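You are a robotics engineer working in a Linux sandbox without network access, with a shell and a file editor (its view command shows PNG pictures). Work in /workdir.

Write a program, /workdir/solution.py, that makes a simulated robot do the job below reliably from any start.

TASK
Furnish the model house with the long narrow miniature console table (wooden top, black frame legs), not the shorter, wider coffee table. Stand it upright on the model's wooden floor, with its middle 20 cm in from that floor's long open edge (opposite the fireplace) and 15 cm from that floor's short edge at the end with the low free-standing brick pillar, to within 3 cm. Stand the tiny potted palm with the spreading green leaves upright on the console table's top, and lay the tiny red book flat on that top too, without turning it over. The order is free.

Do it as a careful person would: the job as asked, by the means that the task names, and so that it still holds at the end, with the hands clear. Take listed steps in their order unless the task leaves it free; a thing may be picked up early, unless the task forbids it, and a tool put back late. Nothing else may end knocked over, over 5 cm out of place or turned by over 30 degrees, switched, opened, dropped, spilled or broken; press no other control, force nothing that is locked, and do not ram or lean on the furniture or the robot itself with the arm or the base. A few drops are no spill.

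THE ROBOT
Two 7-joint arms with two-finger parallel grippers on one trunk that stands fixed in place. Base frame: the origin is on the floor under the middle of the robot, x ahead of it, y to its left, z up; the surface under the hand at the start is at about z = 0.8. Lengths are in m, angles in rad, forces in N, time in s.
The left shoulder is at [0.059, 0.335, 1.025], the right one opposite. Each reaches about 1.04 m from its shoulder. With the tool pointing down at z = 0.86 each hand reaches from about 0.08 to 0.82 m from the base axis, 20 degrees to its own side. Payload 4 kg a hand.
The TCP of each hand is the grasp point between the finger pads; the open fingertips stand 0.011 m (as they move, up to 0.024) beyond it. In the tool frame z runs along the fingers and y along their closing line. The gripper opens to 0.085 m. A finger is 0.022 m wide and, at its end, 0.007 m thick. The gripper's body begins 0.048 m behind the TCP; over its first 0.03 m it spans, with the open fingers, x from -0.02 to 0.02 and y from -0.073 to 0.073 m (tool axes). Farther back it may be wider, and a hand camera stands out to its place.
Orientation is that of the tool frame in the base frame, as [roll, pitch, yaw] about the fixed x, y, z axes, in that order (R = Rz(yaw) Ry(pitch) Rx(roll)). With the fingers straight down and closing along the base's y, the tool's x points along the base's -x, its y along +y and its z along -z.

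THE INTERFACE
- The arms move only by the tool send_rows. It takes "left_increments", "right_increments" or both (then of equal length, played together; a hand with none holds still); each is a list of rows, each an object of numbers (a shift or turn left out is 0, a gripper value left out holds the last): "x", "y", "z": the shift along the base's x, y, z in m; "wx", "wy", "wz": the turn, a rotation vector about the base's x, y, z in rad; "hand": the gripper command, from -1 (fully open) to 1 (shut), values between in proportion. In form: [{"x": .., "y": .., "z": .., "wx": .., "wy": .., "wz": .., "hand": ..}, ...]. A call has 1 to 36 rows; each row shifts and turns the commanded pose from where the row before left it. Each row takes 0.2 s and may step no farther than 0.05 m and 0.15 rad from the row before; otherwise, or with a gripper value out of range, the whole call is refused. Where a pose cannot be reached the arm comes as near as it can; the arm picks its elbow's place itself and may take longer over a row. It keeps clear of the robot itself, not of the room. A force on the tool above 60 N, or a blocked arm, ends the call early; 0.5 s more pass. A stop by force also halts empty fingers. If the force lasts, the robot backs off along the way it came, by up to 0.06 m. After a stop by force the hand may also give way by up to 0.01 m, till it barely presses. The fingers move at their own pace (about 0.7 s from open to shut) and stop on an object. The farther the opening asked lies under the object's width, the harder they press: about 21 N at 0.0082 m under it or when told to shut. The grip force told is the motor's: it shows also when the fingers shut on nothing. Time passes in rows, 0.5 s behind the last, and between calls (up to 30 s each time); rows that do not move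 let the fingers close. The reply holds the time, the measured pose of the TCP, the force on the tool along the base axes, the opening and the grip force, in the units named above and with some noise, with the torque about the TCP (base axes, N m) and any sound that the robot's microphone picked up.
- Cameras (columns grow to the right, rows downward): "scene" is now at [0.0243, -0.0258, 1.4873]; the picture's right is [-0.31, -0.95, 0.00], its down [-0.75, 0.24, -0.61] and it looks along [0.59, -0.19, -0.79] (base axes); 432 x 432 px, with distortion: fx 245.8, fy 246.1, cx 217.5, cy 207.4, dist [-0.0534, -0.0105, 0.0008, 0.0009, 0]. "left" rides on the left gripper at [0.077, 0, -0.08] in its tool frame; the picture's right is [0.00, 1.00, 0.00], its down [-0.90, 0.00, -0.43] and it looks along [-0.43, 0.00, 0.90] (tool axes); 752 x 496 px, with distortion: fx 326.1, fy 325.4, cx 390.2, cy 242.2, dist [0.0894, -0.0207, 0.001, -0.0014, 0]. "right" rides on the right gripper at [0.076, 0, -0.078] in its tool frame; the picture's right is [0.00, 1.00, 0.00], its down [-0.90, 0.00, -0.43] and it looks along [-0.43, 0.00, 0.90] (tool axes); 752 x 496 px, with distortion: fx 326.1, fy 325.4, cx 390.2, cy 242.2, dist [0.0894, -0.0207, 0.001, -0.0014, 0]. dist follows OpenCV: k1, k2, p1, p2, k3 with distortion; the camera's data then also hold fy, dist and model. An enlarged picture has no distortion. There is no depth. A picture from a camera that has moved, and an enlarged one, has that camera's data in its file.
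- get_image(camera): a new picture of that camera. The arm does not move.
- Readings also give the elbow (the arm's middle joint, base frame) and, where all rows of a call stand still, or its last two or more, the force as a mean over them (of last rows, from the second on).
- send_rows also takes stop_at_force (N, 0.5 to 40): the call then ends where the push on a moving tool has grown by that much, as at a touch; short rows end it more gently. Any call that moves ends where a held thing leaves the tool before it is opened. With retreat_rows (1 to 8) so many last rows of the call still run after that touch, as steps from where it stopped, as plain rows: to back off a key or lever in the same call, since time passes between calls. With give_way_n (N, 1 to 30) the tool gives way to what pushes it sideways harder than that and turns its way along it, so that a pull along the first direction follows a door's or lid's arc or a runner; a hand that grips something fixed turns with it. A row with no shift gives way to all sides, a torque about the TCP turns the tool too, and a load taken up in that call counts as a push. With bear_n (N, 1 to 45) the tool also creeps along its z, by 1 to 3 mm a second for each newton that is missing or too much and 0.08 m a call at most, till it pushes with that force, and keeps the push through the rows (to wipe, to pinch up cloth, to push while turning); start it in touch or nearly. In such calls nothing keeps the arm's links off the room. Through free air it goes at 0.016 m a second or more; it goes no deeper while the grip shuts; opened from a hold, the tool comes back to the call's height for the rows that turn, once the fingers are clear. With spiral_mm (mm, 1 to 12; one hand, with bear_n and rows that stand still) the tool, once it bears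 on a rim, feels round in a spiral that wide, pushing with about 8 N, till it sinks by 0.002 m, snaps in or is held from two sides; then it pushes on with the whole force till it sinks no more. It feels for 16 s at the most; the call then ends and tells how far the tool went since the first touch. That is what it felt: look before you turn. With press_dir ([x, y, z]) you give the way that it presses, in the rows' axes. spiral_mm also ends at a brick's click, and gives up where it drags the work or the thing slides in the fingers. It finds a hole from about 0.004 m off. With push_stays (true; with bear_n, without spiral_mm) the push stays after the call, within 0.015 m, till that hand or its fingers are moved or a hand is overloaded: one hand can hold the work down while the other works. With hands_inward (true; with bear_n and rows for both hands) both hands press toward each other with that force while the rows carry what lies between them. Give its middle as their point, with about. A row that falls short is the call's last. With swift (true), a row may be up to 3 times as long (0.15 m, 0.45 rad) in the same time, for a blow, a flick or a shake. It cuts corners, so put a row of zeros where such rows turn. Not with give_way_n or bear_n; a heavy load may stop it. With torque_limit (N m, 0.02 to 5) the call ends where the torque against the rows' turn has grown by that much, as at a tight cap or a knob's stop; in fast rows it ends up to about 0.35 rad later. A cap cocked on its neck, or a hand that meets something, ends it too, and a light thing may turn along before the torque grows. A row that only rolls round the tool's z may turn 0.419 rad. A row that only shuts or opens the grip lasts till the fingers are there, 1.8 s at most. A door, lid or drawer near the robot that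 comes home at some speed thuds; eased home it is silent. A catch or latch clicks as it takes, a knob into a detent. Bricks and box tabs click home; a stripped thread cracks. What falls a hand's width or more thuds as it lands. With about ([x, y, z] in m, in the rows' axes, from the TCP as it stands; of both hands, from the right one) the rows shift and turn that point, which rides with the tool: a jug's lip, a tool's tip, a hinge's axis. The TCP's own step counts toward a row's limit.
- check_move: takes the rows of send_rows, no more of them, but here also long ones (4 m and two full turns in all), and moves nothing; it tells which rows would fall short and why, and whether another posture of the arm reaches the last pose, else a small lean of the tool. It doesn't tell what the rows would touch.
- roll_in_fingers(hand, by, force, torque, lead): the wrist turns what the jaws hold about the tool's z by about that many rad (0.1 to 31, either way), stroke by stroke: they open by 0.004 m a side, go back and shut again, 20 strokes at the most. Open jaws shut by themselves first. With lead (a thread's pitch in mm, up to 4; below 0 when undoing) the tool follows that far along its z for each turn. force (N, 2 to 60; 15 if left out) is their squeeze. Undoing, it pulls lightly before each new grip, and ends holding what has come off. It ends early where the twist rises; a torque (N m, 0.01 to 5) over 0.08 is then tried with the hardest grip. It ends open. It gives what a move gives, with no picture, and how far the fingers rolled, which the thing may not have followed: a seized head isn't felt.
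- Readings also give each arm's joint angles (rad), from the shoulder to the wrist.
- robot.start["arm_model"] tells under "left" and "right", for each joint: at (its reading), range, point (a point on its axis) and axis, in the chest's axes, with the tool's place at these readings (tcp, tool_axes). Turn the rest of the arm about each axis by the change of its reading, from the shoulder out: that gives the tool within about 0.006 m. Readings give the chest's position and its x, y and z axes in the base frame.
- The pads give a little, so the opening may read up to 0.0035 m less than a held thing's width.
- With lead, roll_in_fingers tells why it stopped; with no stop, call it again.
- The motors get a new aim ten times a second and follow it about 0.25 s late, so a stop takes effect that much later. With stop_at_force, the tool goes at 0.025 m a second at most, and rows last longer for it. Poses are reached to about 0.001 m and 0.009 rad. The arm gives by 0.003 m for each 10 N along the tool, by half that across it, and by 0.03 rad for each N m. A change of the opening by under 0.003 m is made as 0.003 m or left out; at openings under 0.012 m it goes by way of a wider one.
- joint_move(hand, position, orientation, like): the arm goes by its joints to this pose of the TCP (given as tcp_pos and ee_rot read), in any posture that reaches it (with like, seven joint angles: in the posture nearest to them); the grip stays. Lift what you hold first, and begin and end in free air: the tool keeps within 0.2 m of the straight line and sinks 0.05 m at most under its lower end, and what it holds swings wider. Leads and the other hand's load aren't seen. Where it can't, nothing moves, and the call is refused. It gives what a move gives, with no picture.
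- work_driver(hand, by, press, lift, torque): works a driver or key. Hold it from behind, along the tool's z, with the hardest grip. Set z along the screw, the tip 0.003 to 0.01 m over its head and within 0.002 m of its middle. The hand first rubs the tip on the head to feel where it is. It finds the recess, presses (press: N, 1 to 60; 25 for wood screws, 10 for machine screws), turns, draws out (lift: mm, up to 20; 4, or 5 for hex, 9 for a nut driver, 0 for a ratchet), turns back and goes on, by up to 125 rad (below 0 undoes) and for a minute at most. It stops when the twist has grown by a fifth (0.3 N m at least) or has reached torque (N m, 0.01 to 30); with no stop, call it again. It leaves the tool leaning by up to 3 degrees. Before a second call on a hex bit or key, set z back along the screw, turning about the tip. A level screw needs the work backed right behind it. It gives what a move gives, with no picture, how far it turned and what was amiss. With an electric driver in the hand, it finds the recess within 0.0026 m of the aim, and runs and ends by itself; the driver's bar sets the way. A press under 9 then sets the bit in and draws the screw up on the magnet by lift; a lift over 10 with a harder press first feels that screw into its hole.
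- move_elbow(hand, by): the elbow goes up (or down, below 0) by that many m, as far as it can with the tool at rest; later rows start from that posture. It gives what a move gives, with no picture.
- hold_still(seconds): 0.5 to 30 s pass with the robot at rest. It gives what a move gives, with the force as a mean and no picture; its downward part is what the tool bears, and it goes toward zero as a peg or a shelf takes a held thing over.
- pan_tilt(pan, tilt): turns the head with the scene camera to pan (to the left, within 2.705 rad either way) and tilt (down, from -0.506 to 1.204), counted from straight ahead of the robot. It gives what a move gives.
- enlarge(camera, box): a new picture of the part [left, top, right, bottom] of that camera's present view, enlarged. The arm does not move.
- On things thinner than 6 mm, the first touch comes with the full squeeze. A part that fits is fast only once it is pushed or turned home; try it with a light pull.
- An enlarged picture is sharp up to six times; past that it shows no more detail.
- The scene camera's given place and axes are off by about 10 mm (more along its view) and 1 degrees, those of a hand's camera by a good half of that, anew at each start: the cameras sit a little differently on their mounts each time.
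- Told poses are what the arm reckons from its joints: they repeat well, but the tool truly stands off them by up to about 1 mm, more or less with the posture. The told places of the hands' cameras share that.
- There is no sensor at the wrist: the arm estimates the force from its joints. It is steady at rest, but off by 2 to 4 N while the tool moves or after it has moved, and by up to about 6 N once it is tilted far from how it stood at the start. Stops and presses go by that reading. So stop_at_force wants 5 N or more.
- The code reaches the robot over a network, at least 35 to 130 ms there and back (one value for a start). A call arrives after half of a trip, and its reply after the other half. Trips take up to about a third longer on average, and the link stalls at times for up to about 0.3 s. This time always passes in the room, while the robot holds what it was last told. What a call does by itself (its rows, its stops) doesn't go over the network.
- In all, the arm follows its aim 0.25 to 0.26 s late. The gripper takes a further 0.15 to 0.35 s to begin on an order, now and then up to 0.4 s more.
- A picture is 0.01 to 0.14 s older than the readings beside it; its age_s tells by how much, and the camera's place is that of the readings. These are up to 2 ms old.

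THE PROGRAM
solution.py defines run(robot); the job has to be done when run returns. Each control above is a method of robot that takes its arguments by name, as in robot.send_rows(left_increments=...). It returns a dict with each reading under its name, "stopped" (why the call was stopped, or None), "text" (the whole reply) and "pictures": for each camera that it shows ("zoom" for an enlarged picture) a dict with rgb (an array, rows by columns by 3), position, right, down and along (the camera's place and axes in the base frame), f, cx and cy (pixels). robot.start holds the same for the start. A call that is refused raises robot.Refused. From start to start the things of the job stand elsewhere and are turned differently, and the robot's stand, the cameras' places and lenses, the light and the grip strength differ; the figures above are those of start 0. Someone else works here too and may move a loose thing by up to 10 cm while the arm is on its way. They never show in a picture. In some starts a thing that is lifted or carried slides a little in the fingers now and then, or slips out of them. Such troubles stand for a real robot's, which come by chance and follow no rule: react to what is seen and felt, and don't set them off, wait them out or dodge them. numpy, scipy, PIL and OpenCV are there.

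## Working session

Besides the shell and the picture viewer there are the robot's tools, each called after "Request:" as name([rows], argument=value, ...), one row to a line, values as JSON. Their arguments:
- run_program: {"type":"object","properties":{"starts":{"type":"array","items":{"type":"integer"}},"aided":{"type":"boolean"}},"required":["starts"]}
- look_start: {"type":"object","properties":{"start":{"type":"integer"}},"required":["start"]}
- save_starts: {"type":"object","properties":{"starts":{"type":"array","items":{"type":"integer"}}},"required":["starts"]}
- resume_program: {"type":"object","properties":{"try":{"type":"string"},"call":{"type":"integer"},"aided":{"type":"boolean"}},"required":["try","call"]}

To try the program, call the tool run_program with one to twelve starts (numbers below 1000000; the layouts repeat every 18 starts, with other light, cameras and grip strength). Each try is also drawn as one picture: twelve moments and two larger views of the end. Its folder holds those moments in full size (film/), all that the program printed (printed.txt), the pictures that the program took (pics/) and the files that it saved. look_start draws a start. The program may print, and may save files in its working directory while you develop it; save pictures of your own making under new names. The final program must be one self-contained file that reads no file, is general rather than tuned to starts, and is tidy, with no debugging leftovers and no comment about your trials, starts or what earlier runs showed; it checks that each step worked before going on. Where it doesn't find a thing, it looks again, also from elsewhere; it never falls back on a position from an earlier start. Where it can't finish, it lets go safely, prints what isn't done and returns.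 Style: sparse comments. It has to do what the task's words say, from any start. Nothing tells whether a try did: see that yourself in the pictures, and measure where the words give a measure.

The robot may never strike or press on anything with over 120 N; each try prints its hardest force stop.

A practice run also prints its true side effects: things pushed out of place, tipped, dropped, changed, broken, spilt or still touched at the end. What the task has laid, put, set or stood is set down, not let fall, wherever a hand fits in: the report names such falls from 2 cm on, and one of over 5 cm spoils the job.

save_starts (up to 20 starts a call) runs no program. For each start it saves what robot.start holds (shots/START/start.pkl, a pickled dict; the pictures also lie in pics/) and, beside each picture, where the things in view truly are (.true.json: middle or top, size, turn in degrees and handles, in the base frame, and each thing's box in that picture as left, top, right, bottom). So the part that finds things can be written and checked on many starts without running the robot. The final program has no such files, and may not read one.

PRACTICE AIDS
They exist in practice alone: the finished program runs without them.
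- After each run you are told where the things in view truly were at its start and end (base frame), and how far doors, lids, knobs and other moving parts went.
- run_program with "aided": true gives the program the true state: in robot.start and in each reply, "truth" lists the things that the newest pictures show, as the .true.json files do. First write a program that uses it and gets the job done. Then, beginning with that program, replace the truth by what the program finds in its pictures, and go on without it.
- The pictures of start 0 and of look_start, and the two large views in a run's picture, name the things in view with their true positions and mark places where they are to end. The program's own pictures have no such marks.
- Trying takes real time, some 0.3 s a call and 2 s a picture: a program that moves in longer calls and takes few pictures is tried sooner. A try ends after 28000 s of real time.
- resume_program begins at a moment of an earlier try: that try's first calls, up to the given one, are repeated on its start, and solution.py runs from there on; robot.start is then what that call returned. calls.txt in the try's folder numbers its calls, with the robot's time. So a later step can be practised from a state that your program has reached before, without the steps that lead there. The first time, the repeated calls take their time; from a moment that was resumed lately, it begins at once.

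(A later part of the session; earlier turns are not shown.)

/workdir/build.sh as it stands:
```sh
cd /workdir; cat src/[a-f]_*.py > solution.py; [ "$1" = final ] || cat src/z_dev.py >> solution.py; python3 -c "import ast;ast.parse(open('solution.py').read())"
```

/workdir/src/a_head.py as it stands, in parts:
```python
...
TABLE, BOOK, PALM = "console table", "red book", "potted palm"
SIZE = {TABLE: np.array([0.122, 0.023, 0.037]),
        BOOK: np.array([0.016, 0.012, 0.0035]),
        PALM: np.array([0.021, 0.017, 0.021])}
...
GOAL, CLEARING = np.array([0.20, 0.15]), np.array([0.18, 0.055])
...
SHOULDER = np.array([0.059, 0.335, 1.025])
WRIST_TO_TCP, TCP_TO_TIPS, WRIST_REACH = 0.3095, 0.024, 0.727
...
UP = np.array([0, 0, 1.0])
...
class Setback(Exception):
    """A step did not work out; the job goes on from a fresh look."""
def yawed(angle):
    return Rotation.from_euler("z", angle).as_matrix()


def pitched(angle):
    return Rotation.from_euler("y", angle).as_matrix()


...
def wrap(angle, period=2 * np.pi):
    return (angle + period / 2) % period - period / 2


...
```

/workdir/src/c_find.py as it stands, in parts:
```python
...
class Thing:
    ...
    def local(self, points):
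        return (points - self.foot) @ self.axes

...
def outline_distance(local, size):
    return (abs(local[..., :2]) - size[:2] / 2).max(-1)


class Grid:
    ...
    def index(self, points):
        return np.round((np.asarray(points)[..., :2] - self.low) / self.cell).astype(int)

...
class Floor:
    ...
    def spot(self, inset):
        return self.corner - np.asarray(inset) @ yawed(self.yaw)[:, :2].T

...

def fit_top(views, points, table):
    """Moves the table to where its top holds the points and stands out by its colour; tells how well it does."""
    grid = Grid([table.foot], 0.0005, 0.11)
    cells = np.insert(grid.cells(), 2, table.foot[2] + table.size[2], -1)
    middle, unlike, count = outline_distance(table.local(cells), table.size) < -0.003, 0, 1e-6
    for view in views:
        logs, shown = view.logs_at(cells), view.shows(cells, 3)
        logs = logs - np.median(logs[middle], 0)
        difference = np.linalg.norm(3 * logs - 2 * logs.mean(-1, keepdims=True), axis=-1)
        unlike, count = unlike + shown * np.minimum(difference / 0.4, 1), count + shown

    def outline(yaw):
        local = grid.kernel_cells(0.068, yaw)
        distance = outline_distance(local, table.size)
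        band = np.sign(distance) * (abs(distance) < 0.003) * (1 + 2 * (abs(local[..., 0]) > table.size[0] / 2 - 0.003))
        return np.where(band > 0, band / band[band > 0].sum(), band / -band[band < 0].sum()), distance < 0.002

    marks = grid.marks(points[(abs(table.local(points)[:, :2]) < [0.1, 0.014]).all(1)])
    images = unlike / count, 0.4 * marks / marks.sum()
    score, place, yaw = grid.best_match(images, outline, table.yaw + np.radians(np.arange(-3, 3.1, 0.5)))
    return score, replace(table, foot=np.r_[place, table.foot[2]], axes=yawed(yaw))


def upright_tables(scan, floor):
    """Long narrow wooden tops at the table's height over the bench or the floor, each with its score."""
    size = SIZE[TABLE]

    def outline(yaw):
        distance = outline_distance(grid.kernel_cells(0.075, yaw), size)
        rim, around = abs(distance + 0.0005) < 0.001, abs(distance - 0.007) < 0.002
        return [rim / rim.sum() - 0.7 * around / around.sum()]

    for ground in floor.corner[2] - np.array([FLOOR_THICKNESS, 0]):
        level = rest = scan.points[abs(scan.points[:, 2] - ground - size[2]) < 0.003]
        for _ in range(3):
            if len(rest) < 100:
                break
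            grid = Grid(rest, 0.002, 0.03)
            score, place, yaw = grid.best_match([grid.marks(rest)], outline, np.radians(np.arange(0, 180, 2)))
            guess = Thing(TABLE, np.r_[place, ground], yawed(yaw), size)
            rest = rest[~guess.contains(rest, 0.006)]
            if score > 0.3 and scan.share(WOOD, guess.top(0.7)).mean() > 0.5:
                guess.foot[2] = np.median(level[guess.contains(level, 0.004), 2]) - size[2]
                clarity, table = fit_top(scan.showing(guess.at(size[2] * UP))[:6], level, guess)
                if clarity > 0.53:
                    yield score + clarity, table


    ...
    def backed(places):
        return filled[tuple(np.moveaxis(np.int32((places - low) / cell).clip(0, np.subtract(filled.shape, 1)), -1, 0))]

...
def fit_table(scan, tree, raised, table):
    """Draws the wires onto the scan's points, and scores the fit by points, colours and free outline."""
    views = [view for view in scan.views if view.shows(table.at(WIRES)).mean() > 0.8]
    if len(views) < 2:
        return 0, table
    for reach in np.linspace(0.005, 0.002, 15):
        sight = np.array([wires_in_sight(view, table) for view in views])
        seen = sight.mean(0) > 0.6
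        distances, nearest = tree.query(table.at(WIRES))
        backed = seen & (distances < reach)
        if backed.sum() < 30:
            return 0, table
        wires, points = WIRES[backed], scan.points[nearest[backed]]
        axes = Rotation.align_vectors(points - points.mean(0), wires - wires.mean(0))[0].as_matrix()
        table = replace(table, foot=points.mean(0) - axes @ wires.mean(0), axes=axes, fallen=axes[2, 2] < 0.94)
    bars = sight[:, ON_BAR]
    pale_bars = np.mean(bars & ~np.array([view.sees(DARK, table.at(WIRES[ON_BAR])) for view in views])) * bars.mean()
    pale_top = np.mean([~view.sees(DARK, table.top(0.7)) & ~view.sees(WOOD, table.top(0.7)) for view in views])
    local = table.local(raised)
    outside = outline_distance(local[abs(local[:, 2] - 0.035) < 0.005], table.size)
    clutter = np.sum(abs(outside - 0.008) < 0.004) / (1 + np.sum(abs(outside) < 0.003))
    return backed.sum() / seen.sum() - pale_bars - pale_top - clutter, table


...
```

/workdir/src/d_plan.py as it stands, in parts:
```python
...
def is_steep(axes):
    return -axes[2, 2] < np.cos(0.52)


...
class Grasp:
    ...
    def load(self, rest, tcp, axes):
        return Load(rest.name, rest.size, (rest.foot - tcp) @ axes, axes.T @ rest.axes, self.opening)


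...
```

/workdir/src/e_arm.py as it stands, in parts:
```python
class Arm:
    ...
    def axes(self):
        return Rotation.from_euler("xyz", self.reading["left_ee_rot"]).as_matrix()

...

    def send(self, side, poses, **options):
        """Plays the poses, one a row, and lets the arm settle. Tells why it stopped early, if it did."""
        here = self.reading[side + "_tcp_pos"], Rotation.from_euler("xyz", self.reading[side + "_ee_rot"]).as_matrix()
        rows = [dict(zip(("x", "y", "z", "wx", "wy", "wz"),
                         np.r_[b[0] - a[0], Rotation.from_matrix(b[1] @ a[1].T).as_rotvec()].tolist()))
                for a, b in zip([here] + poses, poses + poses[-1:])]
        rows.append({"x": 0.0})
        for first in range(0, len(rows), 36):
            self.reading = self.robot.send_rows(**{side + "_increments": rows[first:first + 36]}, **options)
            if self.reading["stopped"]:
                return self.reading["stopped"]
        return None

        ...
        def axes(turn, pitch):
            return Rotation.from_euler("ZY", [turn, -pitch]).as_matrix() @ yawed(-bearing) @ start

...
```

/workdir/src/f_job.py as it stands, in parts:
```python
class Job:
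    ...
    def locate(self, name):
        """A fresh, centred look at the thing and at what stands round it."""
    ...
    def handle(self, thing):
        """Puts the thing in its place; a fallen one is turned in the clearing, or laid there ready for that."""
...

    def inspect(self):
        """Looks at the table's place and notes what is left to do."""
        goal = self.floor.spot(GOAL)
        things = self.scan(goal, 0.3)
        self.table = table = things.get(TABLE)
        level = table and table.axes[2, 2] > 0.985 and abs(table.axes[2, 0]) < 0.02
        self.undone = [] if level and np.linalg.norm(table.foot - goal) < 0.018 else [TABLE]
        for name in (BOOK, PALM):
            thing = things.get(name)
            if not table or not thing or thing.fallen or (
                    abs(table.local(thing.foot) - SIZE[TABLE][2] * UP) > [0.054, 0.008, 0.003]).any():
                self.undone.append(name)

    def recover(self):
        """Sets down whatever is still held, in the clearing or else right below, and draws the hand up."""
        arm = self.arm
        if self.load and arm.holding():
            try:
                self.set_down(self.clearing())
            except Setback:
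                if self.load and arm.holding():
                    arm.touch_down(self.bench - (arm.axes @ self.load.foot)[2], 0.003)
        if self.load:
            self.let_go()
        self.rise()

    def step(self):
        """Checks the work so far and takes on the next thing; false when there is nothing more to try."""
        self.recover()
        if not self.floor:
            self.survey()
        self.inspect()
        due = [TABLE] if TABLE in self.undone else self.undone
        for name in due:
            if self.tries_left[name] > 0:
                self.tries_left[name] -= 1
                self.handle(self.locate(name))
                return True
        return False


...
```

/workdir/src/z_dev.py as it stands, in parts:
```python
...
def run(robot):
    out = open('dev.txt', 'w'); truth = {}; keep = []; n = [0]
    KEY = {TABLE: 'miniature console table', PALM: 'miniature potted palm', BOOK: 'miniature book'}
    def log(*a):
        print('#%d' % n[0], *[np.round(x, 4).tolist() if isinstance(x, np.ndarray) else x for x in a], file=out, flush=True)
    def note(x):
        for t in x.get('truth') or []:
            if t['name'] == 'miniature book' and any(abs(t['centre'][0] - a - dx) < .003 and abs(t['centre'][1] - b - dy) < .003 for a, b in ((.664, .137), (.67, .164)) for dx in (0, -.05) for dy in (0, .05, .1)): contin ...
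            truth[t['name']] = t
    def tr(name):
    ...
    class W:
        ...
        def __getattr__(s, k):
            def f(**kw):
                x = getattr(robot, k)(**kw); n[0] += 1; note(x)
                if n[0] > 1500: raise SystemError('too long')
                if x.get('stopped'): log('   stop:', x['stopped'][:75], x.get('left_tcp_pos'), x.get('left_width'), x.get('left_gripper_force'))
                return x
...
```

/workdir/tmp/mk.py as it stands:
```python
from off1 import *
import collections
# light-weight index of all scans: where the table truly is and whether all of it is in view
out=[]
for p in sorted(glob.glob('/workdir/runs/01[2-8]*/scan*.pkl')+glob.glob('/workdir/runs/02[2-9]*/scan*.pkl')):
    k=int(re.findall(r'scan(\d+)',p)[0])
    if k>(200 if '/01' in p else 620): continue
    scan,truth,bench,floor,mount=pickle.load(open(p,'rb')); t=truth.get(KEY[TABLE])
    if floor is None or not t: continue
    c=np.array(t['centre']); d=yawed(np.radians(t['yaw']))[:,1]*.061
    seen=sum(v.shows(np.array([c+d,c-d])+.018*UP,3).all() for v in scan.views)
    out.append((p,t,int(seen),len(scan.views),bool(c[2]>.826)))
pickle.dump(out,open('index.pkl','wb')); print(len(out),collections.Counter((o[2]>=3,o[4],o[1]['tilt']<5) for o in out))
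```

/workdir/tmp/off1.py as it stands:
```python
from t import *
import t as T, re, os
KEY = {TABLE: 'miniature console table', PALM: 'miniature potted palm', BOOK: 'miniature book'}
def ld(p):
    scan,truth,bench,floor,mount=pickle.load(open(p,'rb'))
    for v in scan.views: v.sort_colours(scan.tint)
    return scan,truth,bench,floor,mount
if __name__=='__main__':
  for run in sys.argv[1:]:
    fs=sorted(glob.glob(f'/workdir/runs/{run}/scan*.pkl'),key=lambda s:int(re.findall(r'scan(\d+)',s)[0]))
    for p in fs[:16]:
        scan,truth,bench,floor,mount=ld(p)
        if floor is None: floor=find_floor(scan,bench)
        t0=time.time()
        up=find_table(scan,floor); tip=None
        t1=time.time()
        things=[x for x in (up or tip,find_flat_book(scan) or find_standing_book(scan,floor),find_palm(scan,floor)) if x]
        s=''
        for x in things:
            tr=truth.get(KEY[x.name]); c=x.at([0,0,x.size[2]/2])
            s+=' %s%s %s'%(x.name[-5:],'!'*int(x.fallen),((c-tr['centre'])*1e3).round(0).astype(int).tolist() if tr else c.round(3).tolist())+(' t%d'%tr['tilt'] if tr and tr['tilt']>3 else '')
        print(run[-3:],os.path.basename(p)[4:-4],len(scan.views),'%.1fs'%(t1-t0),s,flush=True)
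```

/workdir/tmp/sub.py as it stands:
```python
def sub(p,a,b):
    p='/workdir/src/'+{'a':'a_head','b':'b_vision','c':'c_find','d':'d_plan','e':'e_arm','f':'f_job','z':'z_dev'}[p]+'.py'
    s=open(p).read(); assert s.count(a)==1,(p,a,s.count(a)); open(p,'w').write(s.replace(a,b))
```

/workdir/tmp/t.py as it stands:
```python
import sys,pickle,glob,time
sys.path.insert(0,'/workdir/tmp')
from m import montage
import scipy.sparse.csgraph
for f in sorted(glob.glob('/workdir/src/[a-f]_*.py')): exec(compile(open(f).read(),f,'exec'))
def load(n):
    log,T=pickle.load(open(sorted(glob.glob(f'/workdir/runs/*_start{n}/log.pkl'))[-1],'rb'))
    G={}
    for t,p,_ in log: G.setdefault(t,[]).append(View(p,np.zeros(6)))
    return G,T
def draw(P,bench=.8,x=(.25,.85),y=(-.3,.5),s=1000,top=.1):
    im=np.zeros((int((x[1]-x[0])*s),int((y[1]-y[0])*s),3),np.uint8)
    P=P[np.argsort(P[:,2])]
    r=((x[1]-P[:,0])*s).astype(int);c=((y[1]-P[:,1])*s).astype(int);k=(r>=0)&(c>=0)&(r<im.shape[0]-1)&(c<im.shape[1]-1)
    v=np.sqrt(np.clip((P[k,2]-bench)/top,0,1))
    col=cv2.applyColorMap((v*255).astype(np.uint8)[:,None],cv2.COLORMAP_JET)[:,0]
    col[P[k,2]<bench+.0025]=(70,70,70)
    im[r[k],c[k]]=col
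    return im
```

View /workdir/tmp/a.png

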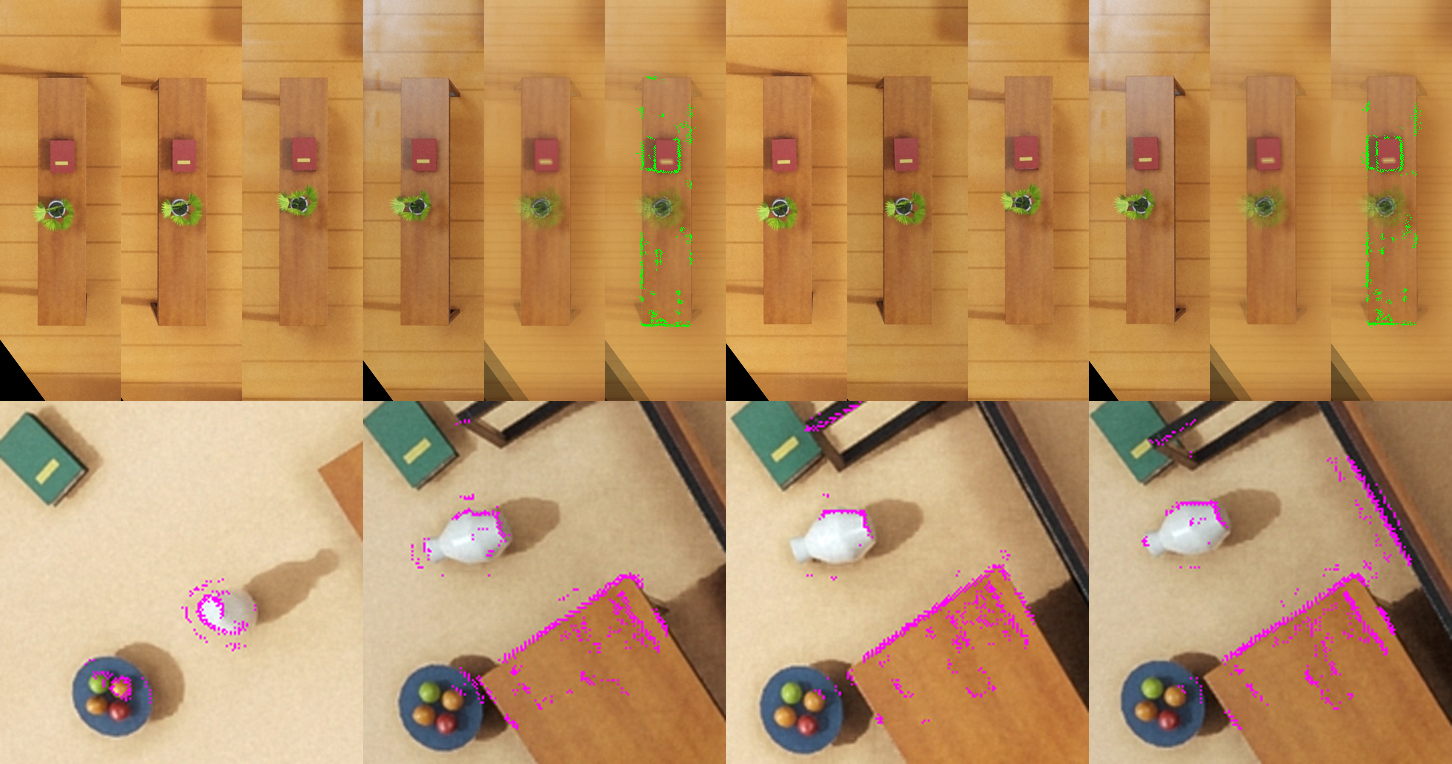

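```bash
cd /workdir/tmp && python3 mk.py && cat > ev5.py <<'EOF'
from off1 import *
import inspect
src=open('/workdir/src/c_find.py').read(); body=src[src.index('def fit_top'):src.index('def upright_tables')]
V={'base':body,'s25':body.replace('difference / 0.4','difference / 0.25'),
   'chroma':body.replace('3 * logs - 2 * logs.mean','3 * logs - 2.6 * logs.mean').replace('difference / 0.4','difference / 0.25'),
   'hue':body.replace('np.linalg.norm(3 * logs - 2 * logs.mean(-1, keepdims=True), axis=-1)','np.linalg.norm(logs @ [[0.25, 0.5, 1.7], [0.25, 0, -3.4], [0.25, -0.5, 1.7]], axis=-1)').replace('difference / 0.4','difference / 0.35')}
F={}
for k,b in V.items():
    ns=dict(T.__dict__); exec(b,ns); F[k]=ns['fit_top']
rows=[]
I=pickle.load(open('index.pkl','rb'))+[(f's141_{c}.pkl',dict(centre=[.45,-.197,.831],yaw=90,tilt=0),4,4,True) for c in (810,931)]
for p,t,seen,nv,onf in I[int(sys.argv[1])::2]:
    scan,truth,bench,floor,mount=ld(p)
    def ft(v,pts,g):
        out={}
        for k,f in F.items():
            s,u=f(v,pts,g); e=(u.foot-t['centre']+.0185*UP)@yawed(np.radians(t['yaw']+90))*1e3
            out[k]=(s,e[0],e[1],np.degrees(wrap(u.yaw-np.radians(t['yaw']+90),np.pi)))
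        rows.append((p[-15:-4].replace('/scan',':'),t['tilt'],seen,onf,out)); return 0,g
    T.fit_top=ft; list(T.upright_tables(scan,floor))
pickle.dump(rows,open(f'rows{sys.argv[1]}.pkl','wb'))
EOF
cat > ev6.py <<'EOF'
import pickle,numpy as np
R=pickle.load(open('rows0.pkl','rb'))+pickle.load(open('rows1.pkl','rb'))
for k in R[0][4]:
    near=lambda r:r[1]<5 and abs(r[4][k][1])<70 and abs(r[4][k][2])<10 and abs(r[4][k][3])<5
    G=np.array([r[4][k] for r in R if near(r) and r[2]>=3]); B=sorted([(round(float(r[4][k][0]),2),round(r[1])) for r in R if not near(r)],reverse=True)
    print(k,len(G),'true',np.percentile(G[:,0],[0,1,5,50]).round(2),'err',np.percentile(abs(G[:,1]),[50,95,99,100]).round(1),abs(G[:,2]).max().round(1),'false',[b for b in B if b[1]!=49][:6],[b for b in B if b[1]==49][:2])
EOF
(python3 ev5.py 0 & python3 ev5.py 1; wait) 2>&1 | tail -3; python3 ev6.py
```

```text
624 Counter({(True, True, True): 235, (False, True, True): 193, (True, False, True): 74, (False, False, True): 53, (False, False, False): 32, (True, False, False): 32, (True, True, False): 4, (False, True, False): 1})
Still running in the background as job /tmp/bash_jobs.1000/88753061303a (pid 4159).
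```

```bash
tail -5 /tmp/bash_jobs.1000/88753061303a/stdout
```

```text
624 Counter({(True, True, True): 235, (False, True, True): 193, (True, False, True): 74, (False, False, True): 53, (False, False, False): 32, (True, False, False): 32, (True, True, False): 4, (False, True, False): 1})
base 311 true [0.51 0.55 0.58 0.67] err [0.9 2.9 3.8 4.6] 2.0 false [(0.52, 0), (0.52, 0), (0.51, 0), (0.5, 0), (0.5, 0), (0.49, 0)] [(0.62, 49), (0.58, 49)]
s25 311 true [0.52 0.54 0.57 0.67] err [ 0.9  2.4  3.8 13.6] 2.0 false [(0.51, 0), (0.48, 0), (0.48, 0), (0.45, 0), (0.44, 90), (0.44, 90)] [(0.57, 49), (0.55, 49)]
chroma 311 true [0.5  0.52 0.55 0.64] err [ 1.2  3.4  4.4 13.6] 2.0 false [(0.53, 0), (0.52, 0), (0.51, 0), (0.51, 0), (0.5, 0), (0.49, 0)] [(0.58, 49), (0.56, 49)]
hue 311 true [0.58 0.6  0.64 0.73] err [0.6 1.5 2.2 3.3] 2.0 false [(0.55, 0), (0.54, 0), (0.53, 0), (0.53, 0), (0.52, 0), (0.52, 0)] [(0.64, 49), (0.57, 49)]
```

```bash
cd /workdir/tmp && cat > e1.py <<'EOF'
from sub import sub
sub('c','''        logs = logs - np.median(logs[middle], 0)
        difference = np.linalg.norm(3 * logs - 2 * logs.mean(-1, keepdims=True), axis=-1)
        unlike, count = unlike + shown * np.minimum(difference / 0.4, 1), count + shown
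''','''        difference = np.linalg.norm((logs - np.median(logs[middle], 0)) @ HUE_FIRST, axis=-1)
        unlike, count = unlike + shown * np.minimum(difference, 1), count + shown
''')
sub('c','''def fit_top(views''','''# The top differs from the floor by its hue, which shadow and glare hardly change.
HUE_FIRST = np.array([[0.7, 1.4, 4.9], [0.7, 0, -9.8], [0.7, -1.4, 4.9]])


def fit_top(views''')
EOF
python3 e1.py; cat > ev7.py <<'EOF'
from off1 import *
R=pickle.load(open('rows0.pkl','rb'))+pickle.load(open('rows1.pkl','rb')); k='hue'
near=lambda r:r[1]<5 and abs(r[4][k][1])<70 and abs(r[4][k][2])<10 and abs(r[4][k][3])<5
B=sorted([r for r in R if not near(r) and r[1]!=49],key=lambda r:-r[4][k][0])[:7]+sorted([r for r in R if near(r) and r[2]>=3],key=lambda r:r[4][k][0])[:5]
I=[i[0] for i in pickle.load(open('index.pkl','rb'))]+['s141_810.pkl','s141_931.pkl']; old=T.fit_top
for r in B:
    p=[p for p in I if p[-15:-4].replace('/scan',':')==r[0]][0]; scan,truth,bench,floor,mount=ld(p); s=[]
    def ft(v,pts,g):
        c,u=old(v,pts,g); d=outline_distance(u.local(pts),u.size); s.append((round(float(c),2),int(np.sum(d<.002)),int(np.sum(abs(d-.008)<.004)))); return c,u
    T.fit_top=ft; out=[round(float(a),2) for a,_ in T.upright_tables(scan,floor)]
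    print(r[0],r[2],np.round(r[4][k],2).tolist(),s,out)
EOF
python3 ev7.py
```

```text
126:202 0 [0.55, 31.9, -246.16, -85.0] [(0.55, 1701, 566)] [1.02]
131:188 0 [0.54, 34.64, -212.82, 82.0] [(0.54, 1065, 220), (0.56, 993, 0)] [0.88, 1.04]
108:333 0 [0.53, -36.47, 244.44, -84.0] [(0.53, 1522, 466)] [1.0]
108:041 9 [0.53, 147.72, -51.88, -86.0] [(0.92, 4574, 2), (0.53, 2430, 726)] [1.89, 1.0]
105:041 10 [0.52, 148.14, -39.73, -86.0] [(0.86, 4930, 45), (0.52, 1957, 657)] [1.77]
121:310 0 [0.52, 13.93, -247.07, -87.5] [(0.51, 1503, 565), (0.52, 950, 522)] []
123:219 4 [0.51, 8.64, -1.86, 60.5] [(0.52, 1631, 26)] []
108:357 4 [0.58, 0.78, -0.87, 0.5] [(0.58, 1436, 3)] [1.41]
s141_810 4 [0.59, -0.7, -0.41, 0.5] [(0.59, 1149, 0)] [1.28]
s141_931 4 [0.6, -0.33, -0.09, 0.5] [(0.6, 1095, 0)] [1.27]
121:278 3 [0.6, 0.19, 0.7, 3.0] [(0.6, 361, 0)] [0.97]
108:214 4 [0.61, -1.24, -0.85, -0.5] [(0.61, 1353, 0)] [1.33]
```

```bash
cd /workdir/tmp && cat > e1.py <<'EOF'
from sub import sub
sub('c','''                if clarity > 0.53:
''','''                if clarity - min(clutter(table, level), 0.1) > 0.54:
''')
sub('c','''def upright_tables(''','''def clutter(table, points):
    """Points round the table's top, for each point on its rim."""
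    local = table.local(points)
    outside = outline_distance(local[abs(local[:, 2] - 0.035) < 0.005], table.size)
    return np.sum(abs(outside - 0.008) < 0.004) / (1 + np.sum(abs(outside) < 0.003))


def upright_tables(''')
sub('c','''    local = table.local(raised)
    outside = outline_distance(local[abs(local[:, 2] - 0.035) < 0.005], table.size)
    clutter = np.sum(abs(outside - 0.008) < 0.004) / (1 + np.sum(abs(outside) < 0.003))
    return backed.sum() / seen.sum() - pale_bars - pale_top - clutter, table
''','''    return backed.sum() / seen.sum() - pale_bars - pale_top - clutter(table, raised), table
''')
p='/workdir/src/f_job.py'; s=open(p).read()
a=s.index('    def inspect(self):'); b=s.index('    def recover(self):')
s=s[:a]+'''    def in_place(self, thing):
        if not thing or thing.fallen:
            return False
        if thing.name == TABLE:
            level = thing.axes[2, 2] > 0.985 and abs(thing.axes[2, 0]) < 0.02
            return level and np.linalg.norm(thing.foot - self.floor.spot(GOAL)) < 0.02
        return self.table and (abs(self.table.local(thing.foot) - SIZE[TABLE][2] * UP) < [0.054, 0.008, 0.004]).all()

    def inspect(self):
        """Looks at the table's place and notes what is left to do."""
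        things = self.scan(self.floor.spot(GOAL), 0.3)
        self.table = things.get(TABLE)
        self.undone = [name for name in (TABLE, BOOK, PALM) if not self.in_place(things.get(name))]

'''+s[b:]
open(p,'w').write(s)
sub('f','''                self.handle(self.locate(name))
''','''                thing = self.locate(name)
                if self.in_place(thing):
                    raise Setback(f"the looks at the {name} disagree")
                self.handle(thing)
''')
sub('e','''        for first in range(0, len(rows), 36):
            self.reading = self.robot.send_rows(**{side + "_increments": rows[first:first + 36]}, **options)
            if self.reading["stopped"]:
''','''        swinging = side == "left" and not options and any(is_steep(axes) for _, axes in poses)
        count = 6 if swinging else 36
        for first in range(0, len(rows), count):
            if side == "left" and not options:
                self.lift_elbow()
            self.reading = self.robot.send_rows(**{side + "_increments": rows[first:first + count]}, **options)
            if self.reading["stopped"]:
''')
sub('e','''    def send(self''','''    def lift_elbow(self):
        """Leaning the hand swings the elbow out over the bench's tall things; this brings it back up."""
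        reach = self.tcp - WRIST_TO_TCP * self.axes[:, 2] - SHOULDER
        plane = yawed(np.arctan2(reach[1], reach[0])) @ pitched(-np.arcsin(reach[2] / np.linalg.norm(reach)))
        _, out, up = (self.reading["left_elbow"] - SHOULDER) @ plane
        if abs(out) > 0.12:
            with contextlib.suppress(self.robot.Refused):
                self.reading = self.robot.move_elbow(hand="left", by=float(np.hypot(out, up) - up))

    def send(self''')
sub('z','''                if n[0] > 1500''','''                if x.get('left_elbow'): print(n[0], k, kw.get('by', ''), x['left_elbow'], x['left_joint angles'], x['left_tcp_pos'], file=el, flush=True)
                if n[0] > 1500''')
sub('z',"out = open('dev.txt', 'w');","out = open('dev.txt', 'w'); el = open('elbow.txt', 'w');")
EOF
python3 e1.py; cd ..; sh build.sh; grep -n "sides\|SIZE\[PALM\]\[2\]" src/f_job.py; sed -n '160,168p' runs/029_start141/calls.txt
```

```text
160 266.0 s send_rows
161 270.7 s send_rows
162 274.0 s send_rows
163 275.5 s send_rows
164 276.6 s send_rows
165 278.6 s send_rows
166 280.5 s send_rows
167 282.1 s send_rows
168 286.2 s send_rows
```

Request:
resume_program(try="029_start141", call=165, aided=true)

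```text
start 141: the program ran to its end; ended at 809 s after 337 calls; force stops 0; side effects: vase tipped; vase was pushed out of place; picture: runs/030_start141/film.png
truly, at the start (base frame, m): miniature console table middle [0.56, 0.013, 0.818], turned 92.0 degrees; model right room floor top [0.435, -0.15, 0.812], turned 90.0 degrees; miniature potted palm middle [0.638, 0.135, 0.811], turned 30.0 degrees; miniature console top top [0.56, 0.013, 0.837], turned 92.0 degrees; miniature book middle [0.609, 0.187, 0.802], turned -150.0 degrees; miniature floor lamp middle [0.495, 0.15, 0.841], turned 90.0 degrees; miniature lamp switch middle [0.508, 0.148, 0.803], slid to 0.0 (shut 0.0, open 0.004); soft dusting brush middle [0.525, 0.246, 0.805], turned 179.0 degrees; miniature fruit bowl middle [0.565, 0.155, 0.804], turned 90.0 degrees; miniature grey sofa middle [0.456, -0.305, 0.832], turned 94.0 degrees; miniature vase middle [0.565, 0.12, 0.808], turned 90.0 degrees; miniature coffee table middle [0.54, 0.065, 0.81], turned 87.0 degrees; miniature armchair middle [0.42, 0.095, 0.818], turned 170.0 degrees; miniature book middle [0.62, 0.164, 0.802], turned 125.0 degrees; miniature book middle [0.614, 0.137, 0.802], turned 100.0 degrees; resin armchair print middle [0.415, 0.311, 0.822], turned -180.0 degrees
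truly, at the end (base frame, m): miniature console table middle [0.449, -0.199, 0.831], turned 90.0 degrees; model right room floor top [0.435, -0.15, 0.812], turned 90.0 degrees; miniature potted palm middle [0.454, -0.201, 0.86], turned 10.0 degrees; miniature console top top [0.449, -0.199, 0.849], turned 90.0 degrees; miniature book middle [0.414, -0.199, 0.851], turned 89.0 degrees; miniature armchair middle [0.425, 0.015, 0.818], turned -175.0 degrees; miniature armchair middle [0.42, 0.095, 0.818], turned 170.0 degrees; miniature grey sofa middle [0.456, -0.305, 0.832], turned 94.0 degrees; miniature coffee table middle [0.531, 0.121, 0.81], turned 96.0 degrees; miniature rug middle [0.276, 0.038, 0.801], its own corners [[0.346, -0.017, 0.801], [0.347, 0.082, 0.801], [0.208, 0.09, 0.801], [0.207, -0.008, 0.801]], 100% lying open; miniature floor lamp middle [0.495, 0.15, 0.841], turned 90.0 degrees; model house middle [0.45, -0.41, 1.006], turned 90.0 degrees; floor veneer strip middle [0.38, 0.175, 0.801], turned -180.0 degrees; floor veneer strip middle [0.38, 0.207, 0.801], turned -178.0 degrees; keep box lid middle [0.244, 0.2, 0.858], turned to -0.0 degrees (shut 0.0, open 105.0); soft dusting brush middle [0.525, 0.246, 0.805], turned 179.0 degrees
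truly, parts that move: miniature lamp switch slides from 0 (shut) to 4 (open) mm: 0 at the start, 0 to 0 on the way, 0 at the end; keep box lid turns from 0 (shut) to 105 (open) degrees: -0 at the start, -0 to -0 on the way, -0 at the end
Setback: the console table is no longer where it was seen
Setback: the red book slipped out
Setback: the red book slipped out
Setback: the hand did not get there: out of reach
Setback: the hand did not get there: out of reach
Done.
```

```bash
cd /workdir && ls runs | tail -5 && cat runs/030_start141/dev.txt | cut -c1-220 | tail -60; echo ----; cat runs/030_start141/elbow.txt | tail -40; wc -l src/*
```

```text
029_start139
029_start140
029_start141
029_start142
030_start141
#183 grasp red book [0.4359, -0.1603, 0.8343] [-1.6865, -0.0, 0.0] 0.016 0.026 left 1 rate 9.9
#186 offset 5.069864136673889e-05
#188    stop: stopped in row 7 (left hand): the force on the tool changed by as much as w [0.4358, -0.1609, 0.8363] 0.0259 0.0
#188 touch True off 2.0
#191 picked red book [0.436, -0.1599, 0.8369] [-1.686, -0.0, -0.0016] 0.0161 26.5 ([0.436, -0.16, 0.814], -97.0, 180)
#191 place [0.5104, -0.0829, 0.8129] 4.34
#191 way 15 len 0.11 z [23, 23, 26, 26, 26]
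#193 carried red book [0.5103, -0.0829, 0.8445] [-0.377, -0.002, 0.0016] 0.0161 26.9 ([0.51, -0.083, 0.822], -22.0, 180)
#194    stop: stopped in row 13 (left hand): the force on the tool changed by as much as  [0.5106, -0.0824, 0.8368] 0.0161 26.9
#194 touch True off -0.3
#206 scan 4 ('table', [0.4505, -0.1984, 0.8117], 0, 0, ([0.449, -0.199, 0.831], 90.0, 0)) (' book!', [0.511, -0.082, 0.8106], 68, 0, ([0.51, -0.083, 0.814], -22.0, 180))
#206 undone ['red book', 'potted palm']
#214 scan 4 ('table', [0.45, -0.1984, 0.8111], 180, 0, ([0.449, -0.199, 0.831], 90.0, 0)) (' book!', [0.5105, -0.0826, 0.8105], 68, 0, ([0.51, -0.083, 0.814], -22.0, 180))
#214 grasp red book [0.5176, -0.0648, 0.8315] [-1.9497, 1.08, 0.0] 0.012 0.022 left 0 rate 9.8
#221 offset 0.00015873116572674744
#223    stop: stopped in row 7 (left hand): the force on the tool changed by as much as w [0.5182, -0.0653, 0.8333] 0.0221 0.1
#223 touch True off 1.8
#226 picked red book [0.5176, -0.0646, 0.834] [-1.951, 1.077, -0.0056] 0.0115 27.1 ([0.51, -0.083, 0.814], -23.0, 180)
#226 place [0.4704, -0.1029, 0.8129] 4.34
#226 way 29 len 0.07 z [38, 38, 37, 37, 37, 37, 37, 37, 37, 37]
#229    stop: stopped in row 6 (left hand): the held thing left the tool; the commanded p [0.4503, -0.0727, 0.8666] 0.0053 0.0
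#243 scan 4 ('table', [0.4504, -0.1987, 0.8123], 0, 0, ([0.449, -0.199, 0.831], 90.0, 0)) (' book!', [0.4499, -0.075, 0.8125], 112, 0, ([0.449, -0.075, 0.82], 23.0, 90))
#243 undone ['red book', 'potted palm']
#251 scan 4 (' book!', [0.4496, -0.0748, 0.8119], 112, 0, ([0.449, -0.075, 0.82], 23.0, 90))
#251 grasp red book [0.4496, -0.0748, 0.8454] [-1.1868, -0.0, 0.0] 0.012 0.022 left 0 rate 13.5
#254 offset 0.0
#257 picked red book [0.4494, -0.0754, 0.8457] [-1.189, -0.0, 0.0016] 0.0115 21.5 ([0.449, -0.075, 0.82], 23.0, 90)
#257 place [0.4704, -0.1029, 0.8129] 4.6
#257 way 9 len 0.04 z [22, 22, 22]
#259 carried red book [0.4681, -0.1183, 0.8501] [-1.674, -0.484, -0.0016] 0.0115 21.9 ([0.469, -0.106, 0.828], -5.0, 62)
#260    stop: stopped in row 14 (left hand): the force on the tool changed by as much as  [0.4686, -0.1185, 0.8421] 0.0115 21.7
#260 touch True off -0.4
#273 scan 4 ('table', [0.4503, -0.1987, 0.8112], 0, 0, ([0.449, -0.199, 0.831], 90.0, 0)) (' book', [0.4693, -0.1127, 0.811], 85, 0, ([0.469, -0.113, 0.814], -5.0, 0))
#273 undone ['red book', 'potted palm']
#281 scan 4 ('table', [0.429, -0.1992, 0.8111], 0, 0, ([0.449, -0.199, 0.831], 90.0, 0)) (' book', [0.4692, -0.113, 0.8116], 84, 0, ([0.469, -0.113, 0.814], -5.0, 0))
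#281 grasp red book [0.4692, -0.113, 0.8356] [-1.6679, -0.0, 0.0] 0.012 0.022 left 0 rate 13.9
#284 offset 3.4456565595115634e-05
#286    stop: stopped in row 8 (left hand): the force on the tool changed by as much as w [0.4691, -0.1123, 0.8368] 0.0223 0.1
#286 touch True off 1.2
#289 picked red book [0.4694, -0.1132, 0.8368] [-1.67, -0.0, 0.0006] 0.0115 21.1 ([0.469, -0.113, 0.814], -6.0, 0)
#289 place [0.4153, -0.1984, 0.8482] 3.13
#289 way 17 len 0.13 z [23, 22, 23, 23, 57, 59]
#291 carried red book [0.4151, -0.1988, 0.8795] [-0.017, -0.0, -0.0016] 0.0115 22.0 ([0.414, -0.199, 0.857], 89.0, 0)
#292    stop: stopped in row 10 (left hand): the force on the tool changed by as much as  [0.415, -0.1985, 0.8739] 0.0115 20.8
#292 touch True off 1.9
#304 scan 4 ('table', [0.4498, -0.1991, 0.8125], 0, 0, ([0.449, -0.199, 0.831], 90.0, 0)) (' book', [0.4147, -0.1989, 0.849], 179, 0, ([0.414, -0.199, 0.851], 89.0, 0))
#304 undone ['potted palm']
#312 scan 4 (' palm', [0.6382, 0.1344, 0.7995], 17, 0, ([0.638, 0.135, 0.811], 30.0, 0))
#312 grasp potted palm [0.6382, 0.1344, 0.8255] [0.3, -0.0, 0.0] 0.0162 0.0262 left 0 rate 13.7
#315 offset 0.0001696756773742758
#317    stop: stopped in row 9 (left hand): the force on the tool changed by as much as w [0.6385, 0.1345, 0.8241] 0.0269 0.1
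#317 touch True off 0.6
#320 picked potted palm [0.6381, 0.1344, 0.8262] [0.298, 0.003, -0.0066] 0.0161 17.7 ([0.638, 0.134, 0.811], 28.0, 0)
#320 place [0.4548, -0.1991, 0.8495] 0.0
#320 way 32 len 0.43 z [11, 9, 9, 9, 9, 20, 22, 25, 25, 60, 60]
#323 carried potted palm [0.4547, -0.1994, 0.8837] [0.003, 0.002, -0.0046] 0.0161 16.8 ([0.454, -0.2, 0.869], 10.0, 5)
#324    stop: stopped in row 16 (left hand): the force on the tool changed by as much as  [0.4549, -0.1992, 0.8748] 0.0161 16.8
#324 touch True off -0.8
#336 scan 4 ('table', [0.4504, -0.199, 0.8123], 0, 0, ([0.449, -0.199, 0.831], 90.0, 0)) (' book', [0.4148, -0.199, 0.8489], 179, 0, ([0.414, -0.199, 0.851], 89.0, 0)) (' palm', [0.4547, -0.2016, 0.8489], 3, 0, ([0.454, 
#336 undone []
----
276 send_rows  [0.137, 0.1569, 1.4] [1.183, 0.461, 0.41, 1.269, -0.188, 1.248, 0.038] [0.3935, -0.1146, 1.0571]
278 send_rows  [0.1852, 0.1519, 1.3849] [0.984, 0.538, 0.393, 1.145, -0.239, 1.295, 0.208] [0.4776, -0.0831, 1.0569]
280 send_rows  [0.149, 0.2062, 1.417] [0.99, 0.365, 0.433, 1.415, -0.209, 1.201, 0.291] [0.4507, -0.0076, 1.0574]
282 send_rows  [0.149, 0.205, 1.4169] [0.99, 0.367, 0.433, 1.415, -0.209, 1.201, 0.29] [0.4508, -0.0079, 1.0574]
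283 send_rows  [0.253, 0.0829, 1.3049] [0.925, 0.838, 0.213, 1.119, -0.166, 1.204, 0.946] [0.4689, -0.1135, 0.8812]
285 send_rows  [0.262, 0.0759, 1.293] [0.915, 0.878, 0.195, 1.182, -0.173, 1.096, 0.962] [0.4692, -0.1125, 0.8394]
286 send_rows  [0.2589, 0.0721, 1.291] [0.929, 0.881, 0.225, 1.185, -0.199, 1.093, 0.979] [0.4691, -0.1123, 0.8368]
287 send_rows  [0.2589, 0.0721, 1.291] [0.93, 0.883, 0.225, 1.183, -0.199, 1.094, 0.977] [0.4692, -0.1131, 0.8366]
288 send_rows  [0.2589, 0.0709, 1.2899] [0.932, 0.885, 0.227, 1.176, -0.195, 1.101, 0.974] [0.4694, -0.1132, 0.8368]
290 send_rows  [0.187, 0.0058, 1.2611] [1.216, 0.965, 0.618, 0.956, -0.511, 1.347, -0.693] [0.4151, -0.1988, 0.8795]
292 send_rows  [0.1869, 0.005, 1.26] [1.216, 0.97, 0.614, 0.965, -0.511, 1.335, -0.691] [0.415, -0.1985, 0.8739]
293 send_rows  [0.187, 0.0049, 1.2589] [1.218, 0.97, 0.616, 0.965, -0.513, 1.335, -0.7] [0.415, -0.1985, 0.8737]
294 send_rows  [0.1882, 0.0109, 1.2681] [1.21, 0.946, 0.618, 0.913, -0.496, 1.405, -0.717] [0.4152, -0.1991, 0.9039]
295 send_rows  [0.2188, 0.034, 1.278] [1.098, 0.916, 0.592, 0.438, -0.478, 1.845, -0.84] [0.4151, -0.198, 1.0509]
296 send_rows  [0.2199, 0.033, 1.277] [1.096, 0.92, 0.592, 0.433, -0.478, 1.847, -0.843] [0.4149, -0.1988, 1.0509]
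297 send_rows  [0.1101, 0.1671, 1.4099] [1.312, 0.41, 0.504, 1.363, -0.22, 1.216, 0.134] [0.3558, -0.1132, 1.0575]
299 send_rows  [0.1371, 0.099, 1.368] [1.276, 0.611, 0.503, 1.042, -0.302, 1.354, 0.094] [0.3745, -0.1907, 1.0564]
301 send_rows  [0.1941, 0.0919, 1.3449] [1.082, 0.698, 0.473, 0.871, -0.335, 1.429, 0.211] [0.4622, -0.1696, 1.0575]
303 send_rows  [0.159, 0.1482, 1.391] [1.101, 0.508, 0.504, 1.211, -0.304, 1.292, 0.323] [0.4432, -0.0919, 1.057]
305 send_rows  [0.1509, 0.2288, 1.4229] [0.89, 0.319, 0.707, 1.524, -0.246, 1.178, 0.175] [0.5119, 0.1505, 1.0574]
307 send_rows  [0.2069, 0.1778, 1.389] [0.833, 0.517, 0.696, 1.25, -0.358, 1.288, 0.162] [0.5726, 0.0969, 1.0566]
309 send_rows  [0.2609, 0.1991, 1.3711] [0.607, 0.597, 0.661, 1.105, -0.414, 1.356, 0.314] [0.6326, 0.164, 1.0577]
311 send_rows  [0.2028, 0.228, 1.4072] [0.658, 0.421, 0.716, 1.395, -0.353, 1.243, 0.405] [0.5721, 0.2179, 1.0574]
313 send_rows  [0.2028, 0.228, 1.4072] [0.658, 0.421, 0.716, 1.395, -0.353, 1.243, 0.405] [0.5722, 0.2178, 1.0573]
314 send_rows  [0.3368, 0.1299, 1.2699] [0.646, 0.937, 0.735, 1.114, -0.593, 1.295, -0.269] [0.6374, 0.1346, 0.8706]
316 send_rows  [0.347, 0.125, 1.2542] [0.639, 0.986, 0.705, 1.154, -0.614, 1.21, -0.251] [0.6384, 0.1347, 0.8286]
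317 send_rows  [0.3479, 0.1252, 1.2521] [0.639, 0.99, 0.702, 1.161, -0.614, 1.199, -0.25] [0.6385, 0.1345, 0.8241]
318 send_rows  [0.3461, 0.1258, 1.2562] [0.639, 0.979, 0.698, 1.178, -0.62, 1.183, -0.241] [0.6381, 0.1344, 0.8262]
319 send_rows  [0.3461, 0.1258, 1.2562] [0.639, 0.979, 0.698, 1.176, -0.62, 1.183, -0.241] [0.6381, 0.1344, 0.8262]
321 send_rows  [0.2159, 0.003, 1.238] [1.143, 1.03, 0.66, 0.806, -0.562, 1.435, -0.684] [0.4546, -0.1994, 0.8836]
322 send_rows  [0.2159, 0.003, 1.238] [1.145, 1.03, 0.661, 0.806, -0.562, 1.435, -0.684] [0.4547, -0.1994, 0.8837]
324 send_rows  [0.217, 0.0011, 1.2351] [1.145, 1.038, 0.654, 0.819, -0.562, 1.415, -0.681] [0.4549, -0.1992, 0.8748]
325 send_rows  [0.217, 0.0011, 1.2351] [1.145, 1.038, 0.654, 0.819, -0.562, 1.415, -0.681] [0.4549, -0.1992, 0.8747]
326 send_rows  [0.2179, 0.008, 1.2441] [1.134, 1.012, 0.654, 0.766, -0.548, 1.482, -0.7] [0.4548, -0.1987, 0.905]
327 send_rows  [0.2319, 0.0399, 1.276] [1.054, 0.922, 0.632, 0.436, -0.515, 1.847, -0.796] [0.4415, -0.1812, 1.0505]
328 send_rows  [0.233, 0.0401, 1.2759] [1.054, 0.922, 0.632, 0.436, -0.515, 1.847, -0.796] [0.4416, -0.1813, 1.0503]
329 send_rows  [0.105, 0.1637, 1.4089] [1.34, 0.414, 0.553, 1.361, -0.246, 1.225, 0.152] [0.3553, -0.113, 1.0582]
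331 send_rows  [0.1319, 0.096, 1.367] [1.299, 0.614, 0.545, 1.047, -0.325, 1.354, 0.108] [0.3746, -0.1912, 1.0562]
333 send_rows  [0.192, 0.0892, 1.3439] [1.093, 0.703, 0.51, 0.869, -0.365, 1.436, 0.223] [0.4622, -0.1696, 1.0579]
335 send_rows  [0.155, 0.1449, 1.3901] [1.129, 0.51, 0.55, 1.22, -0.328, 1.29, 0.34] [0.4431, -0.0911, 1.0572]
   85 src/a_head.py
  186 src/b_vision.py
  419 src/c_find.py
  264 src/d_plan.py
  120 src/e_arm.py
  293 src/f_job.py
   66 src/z_dev.py
 1433 total
```

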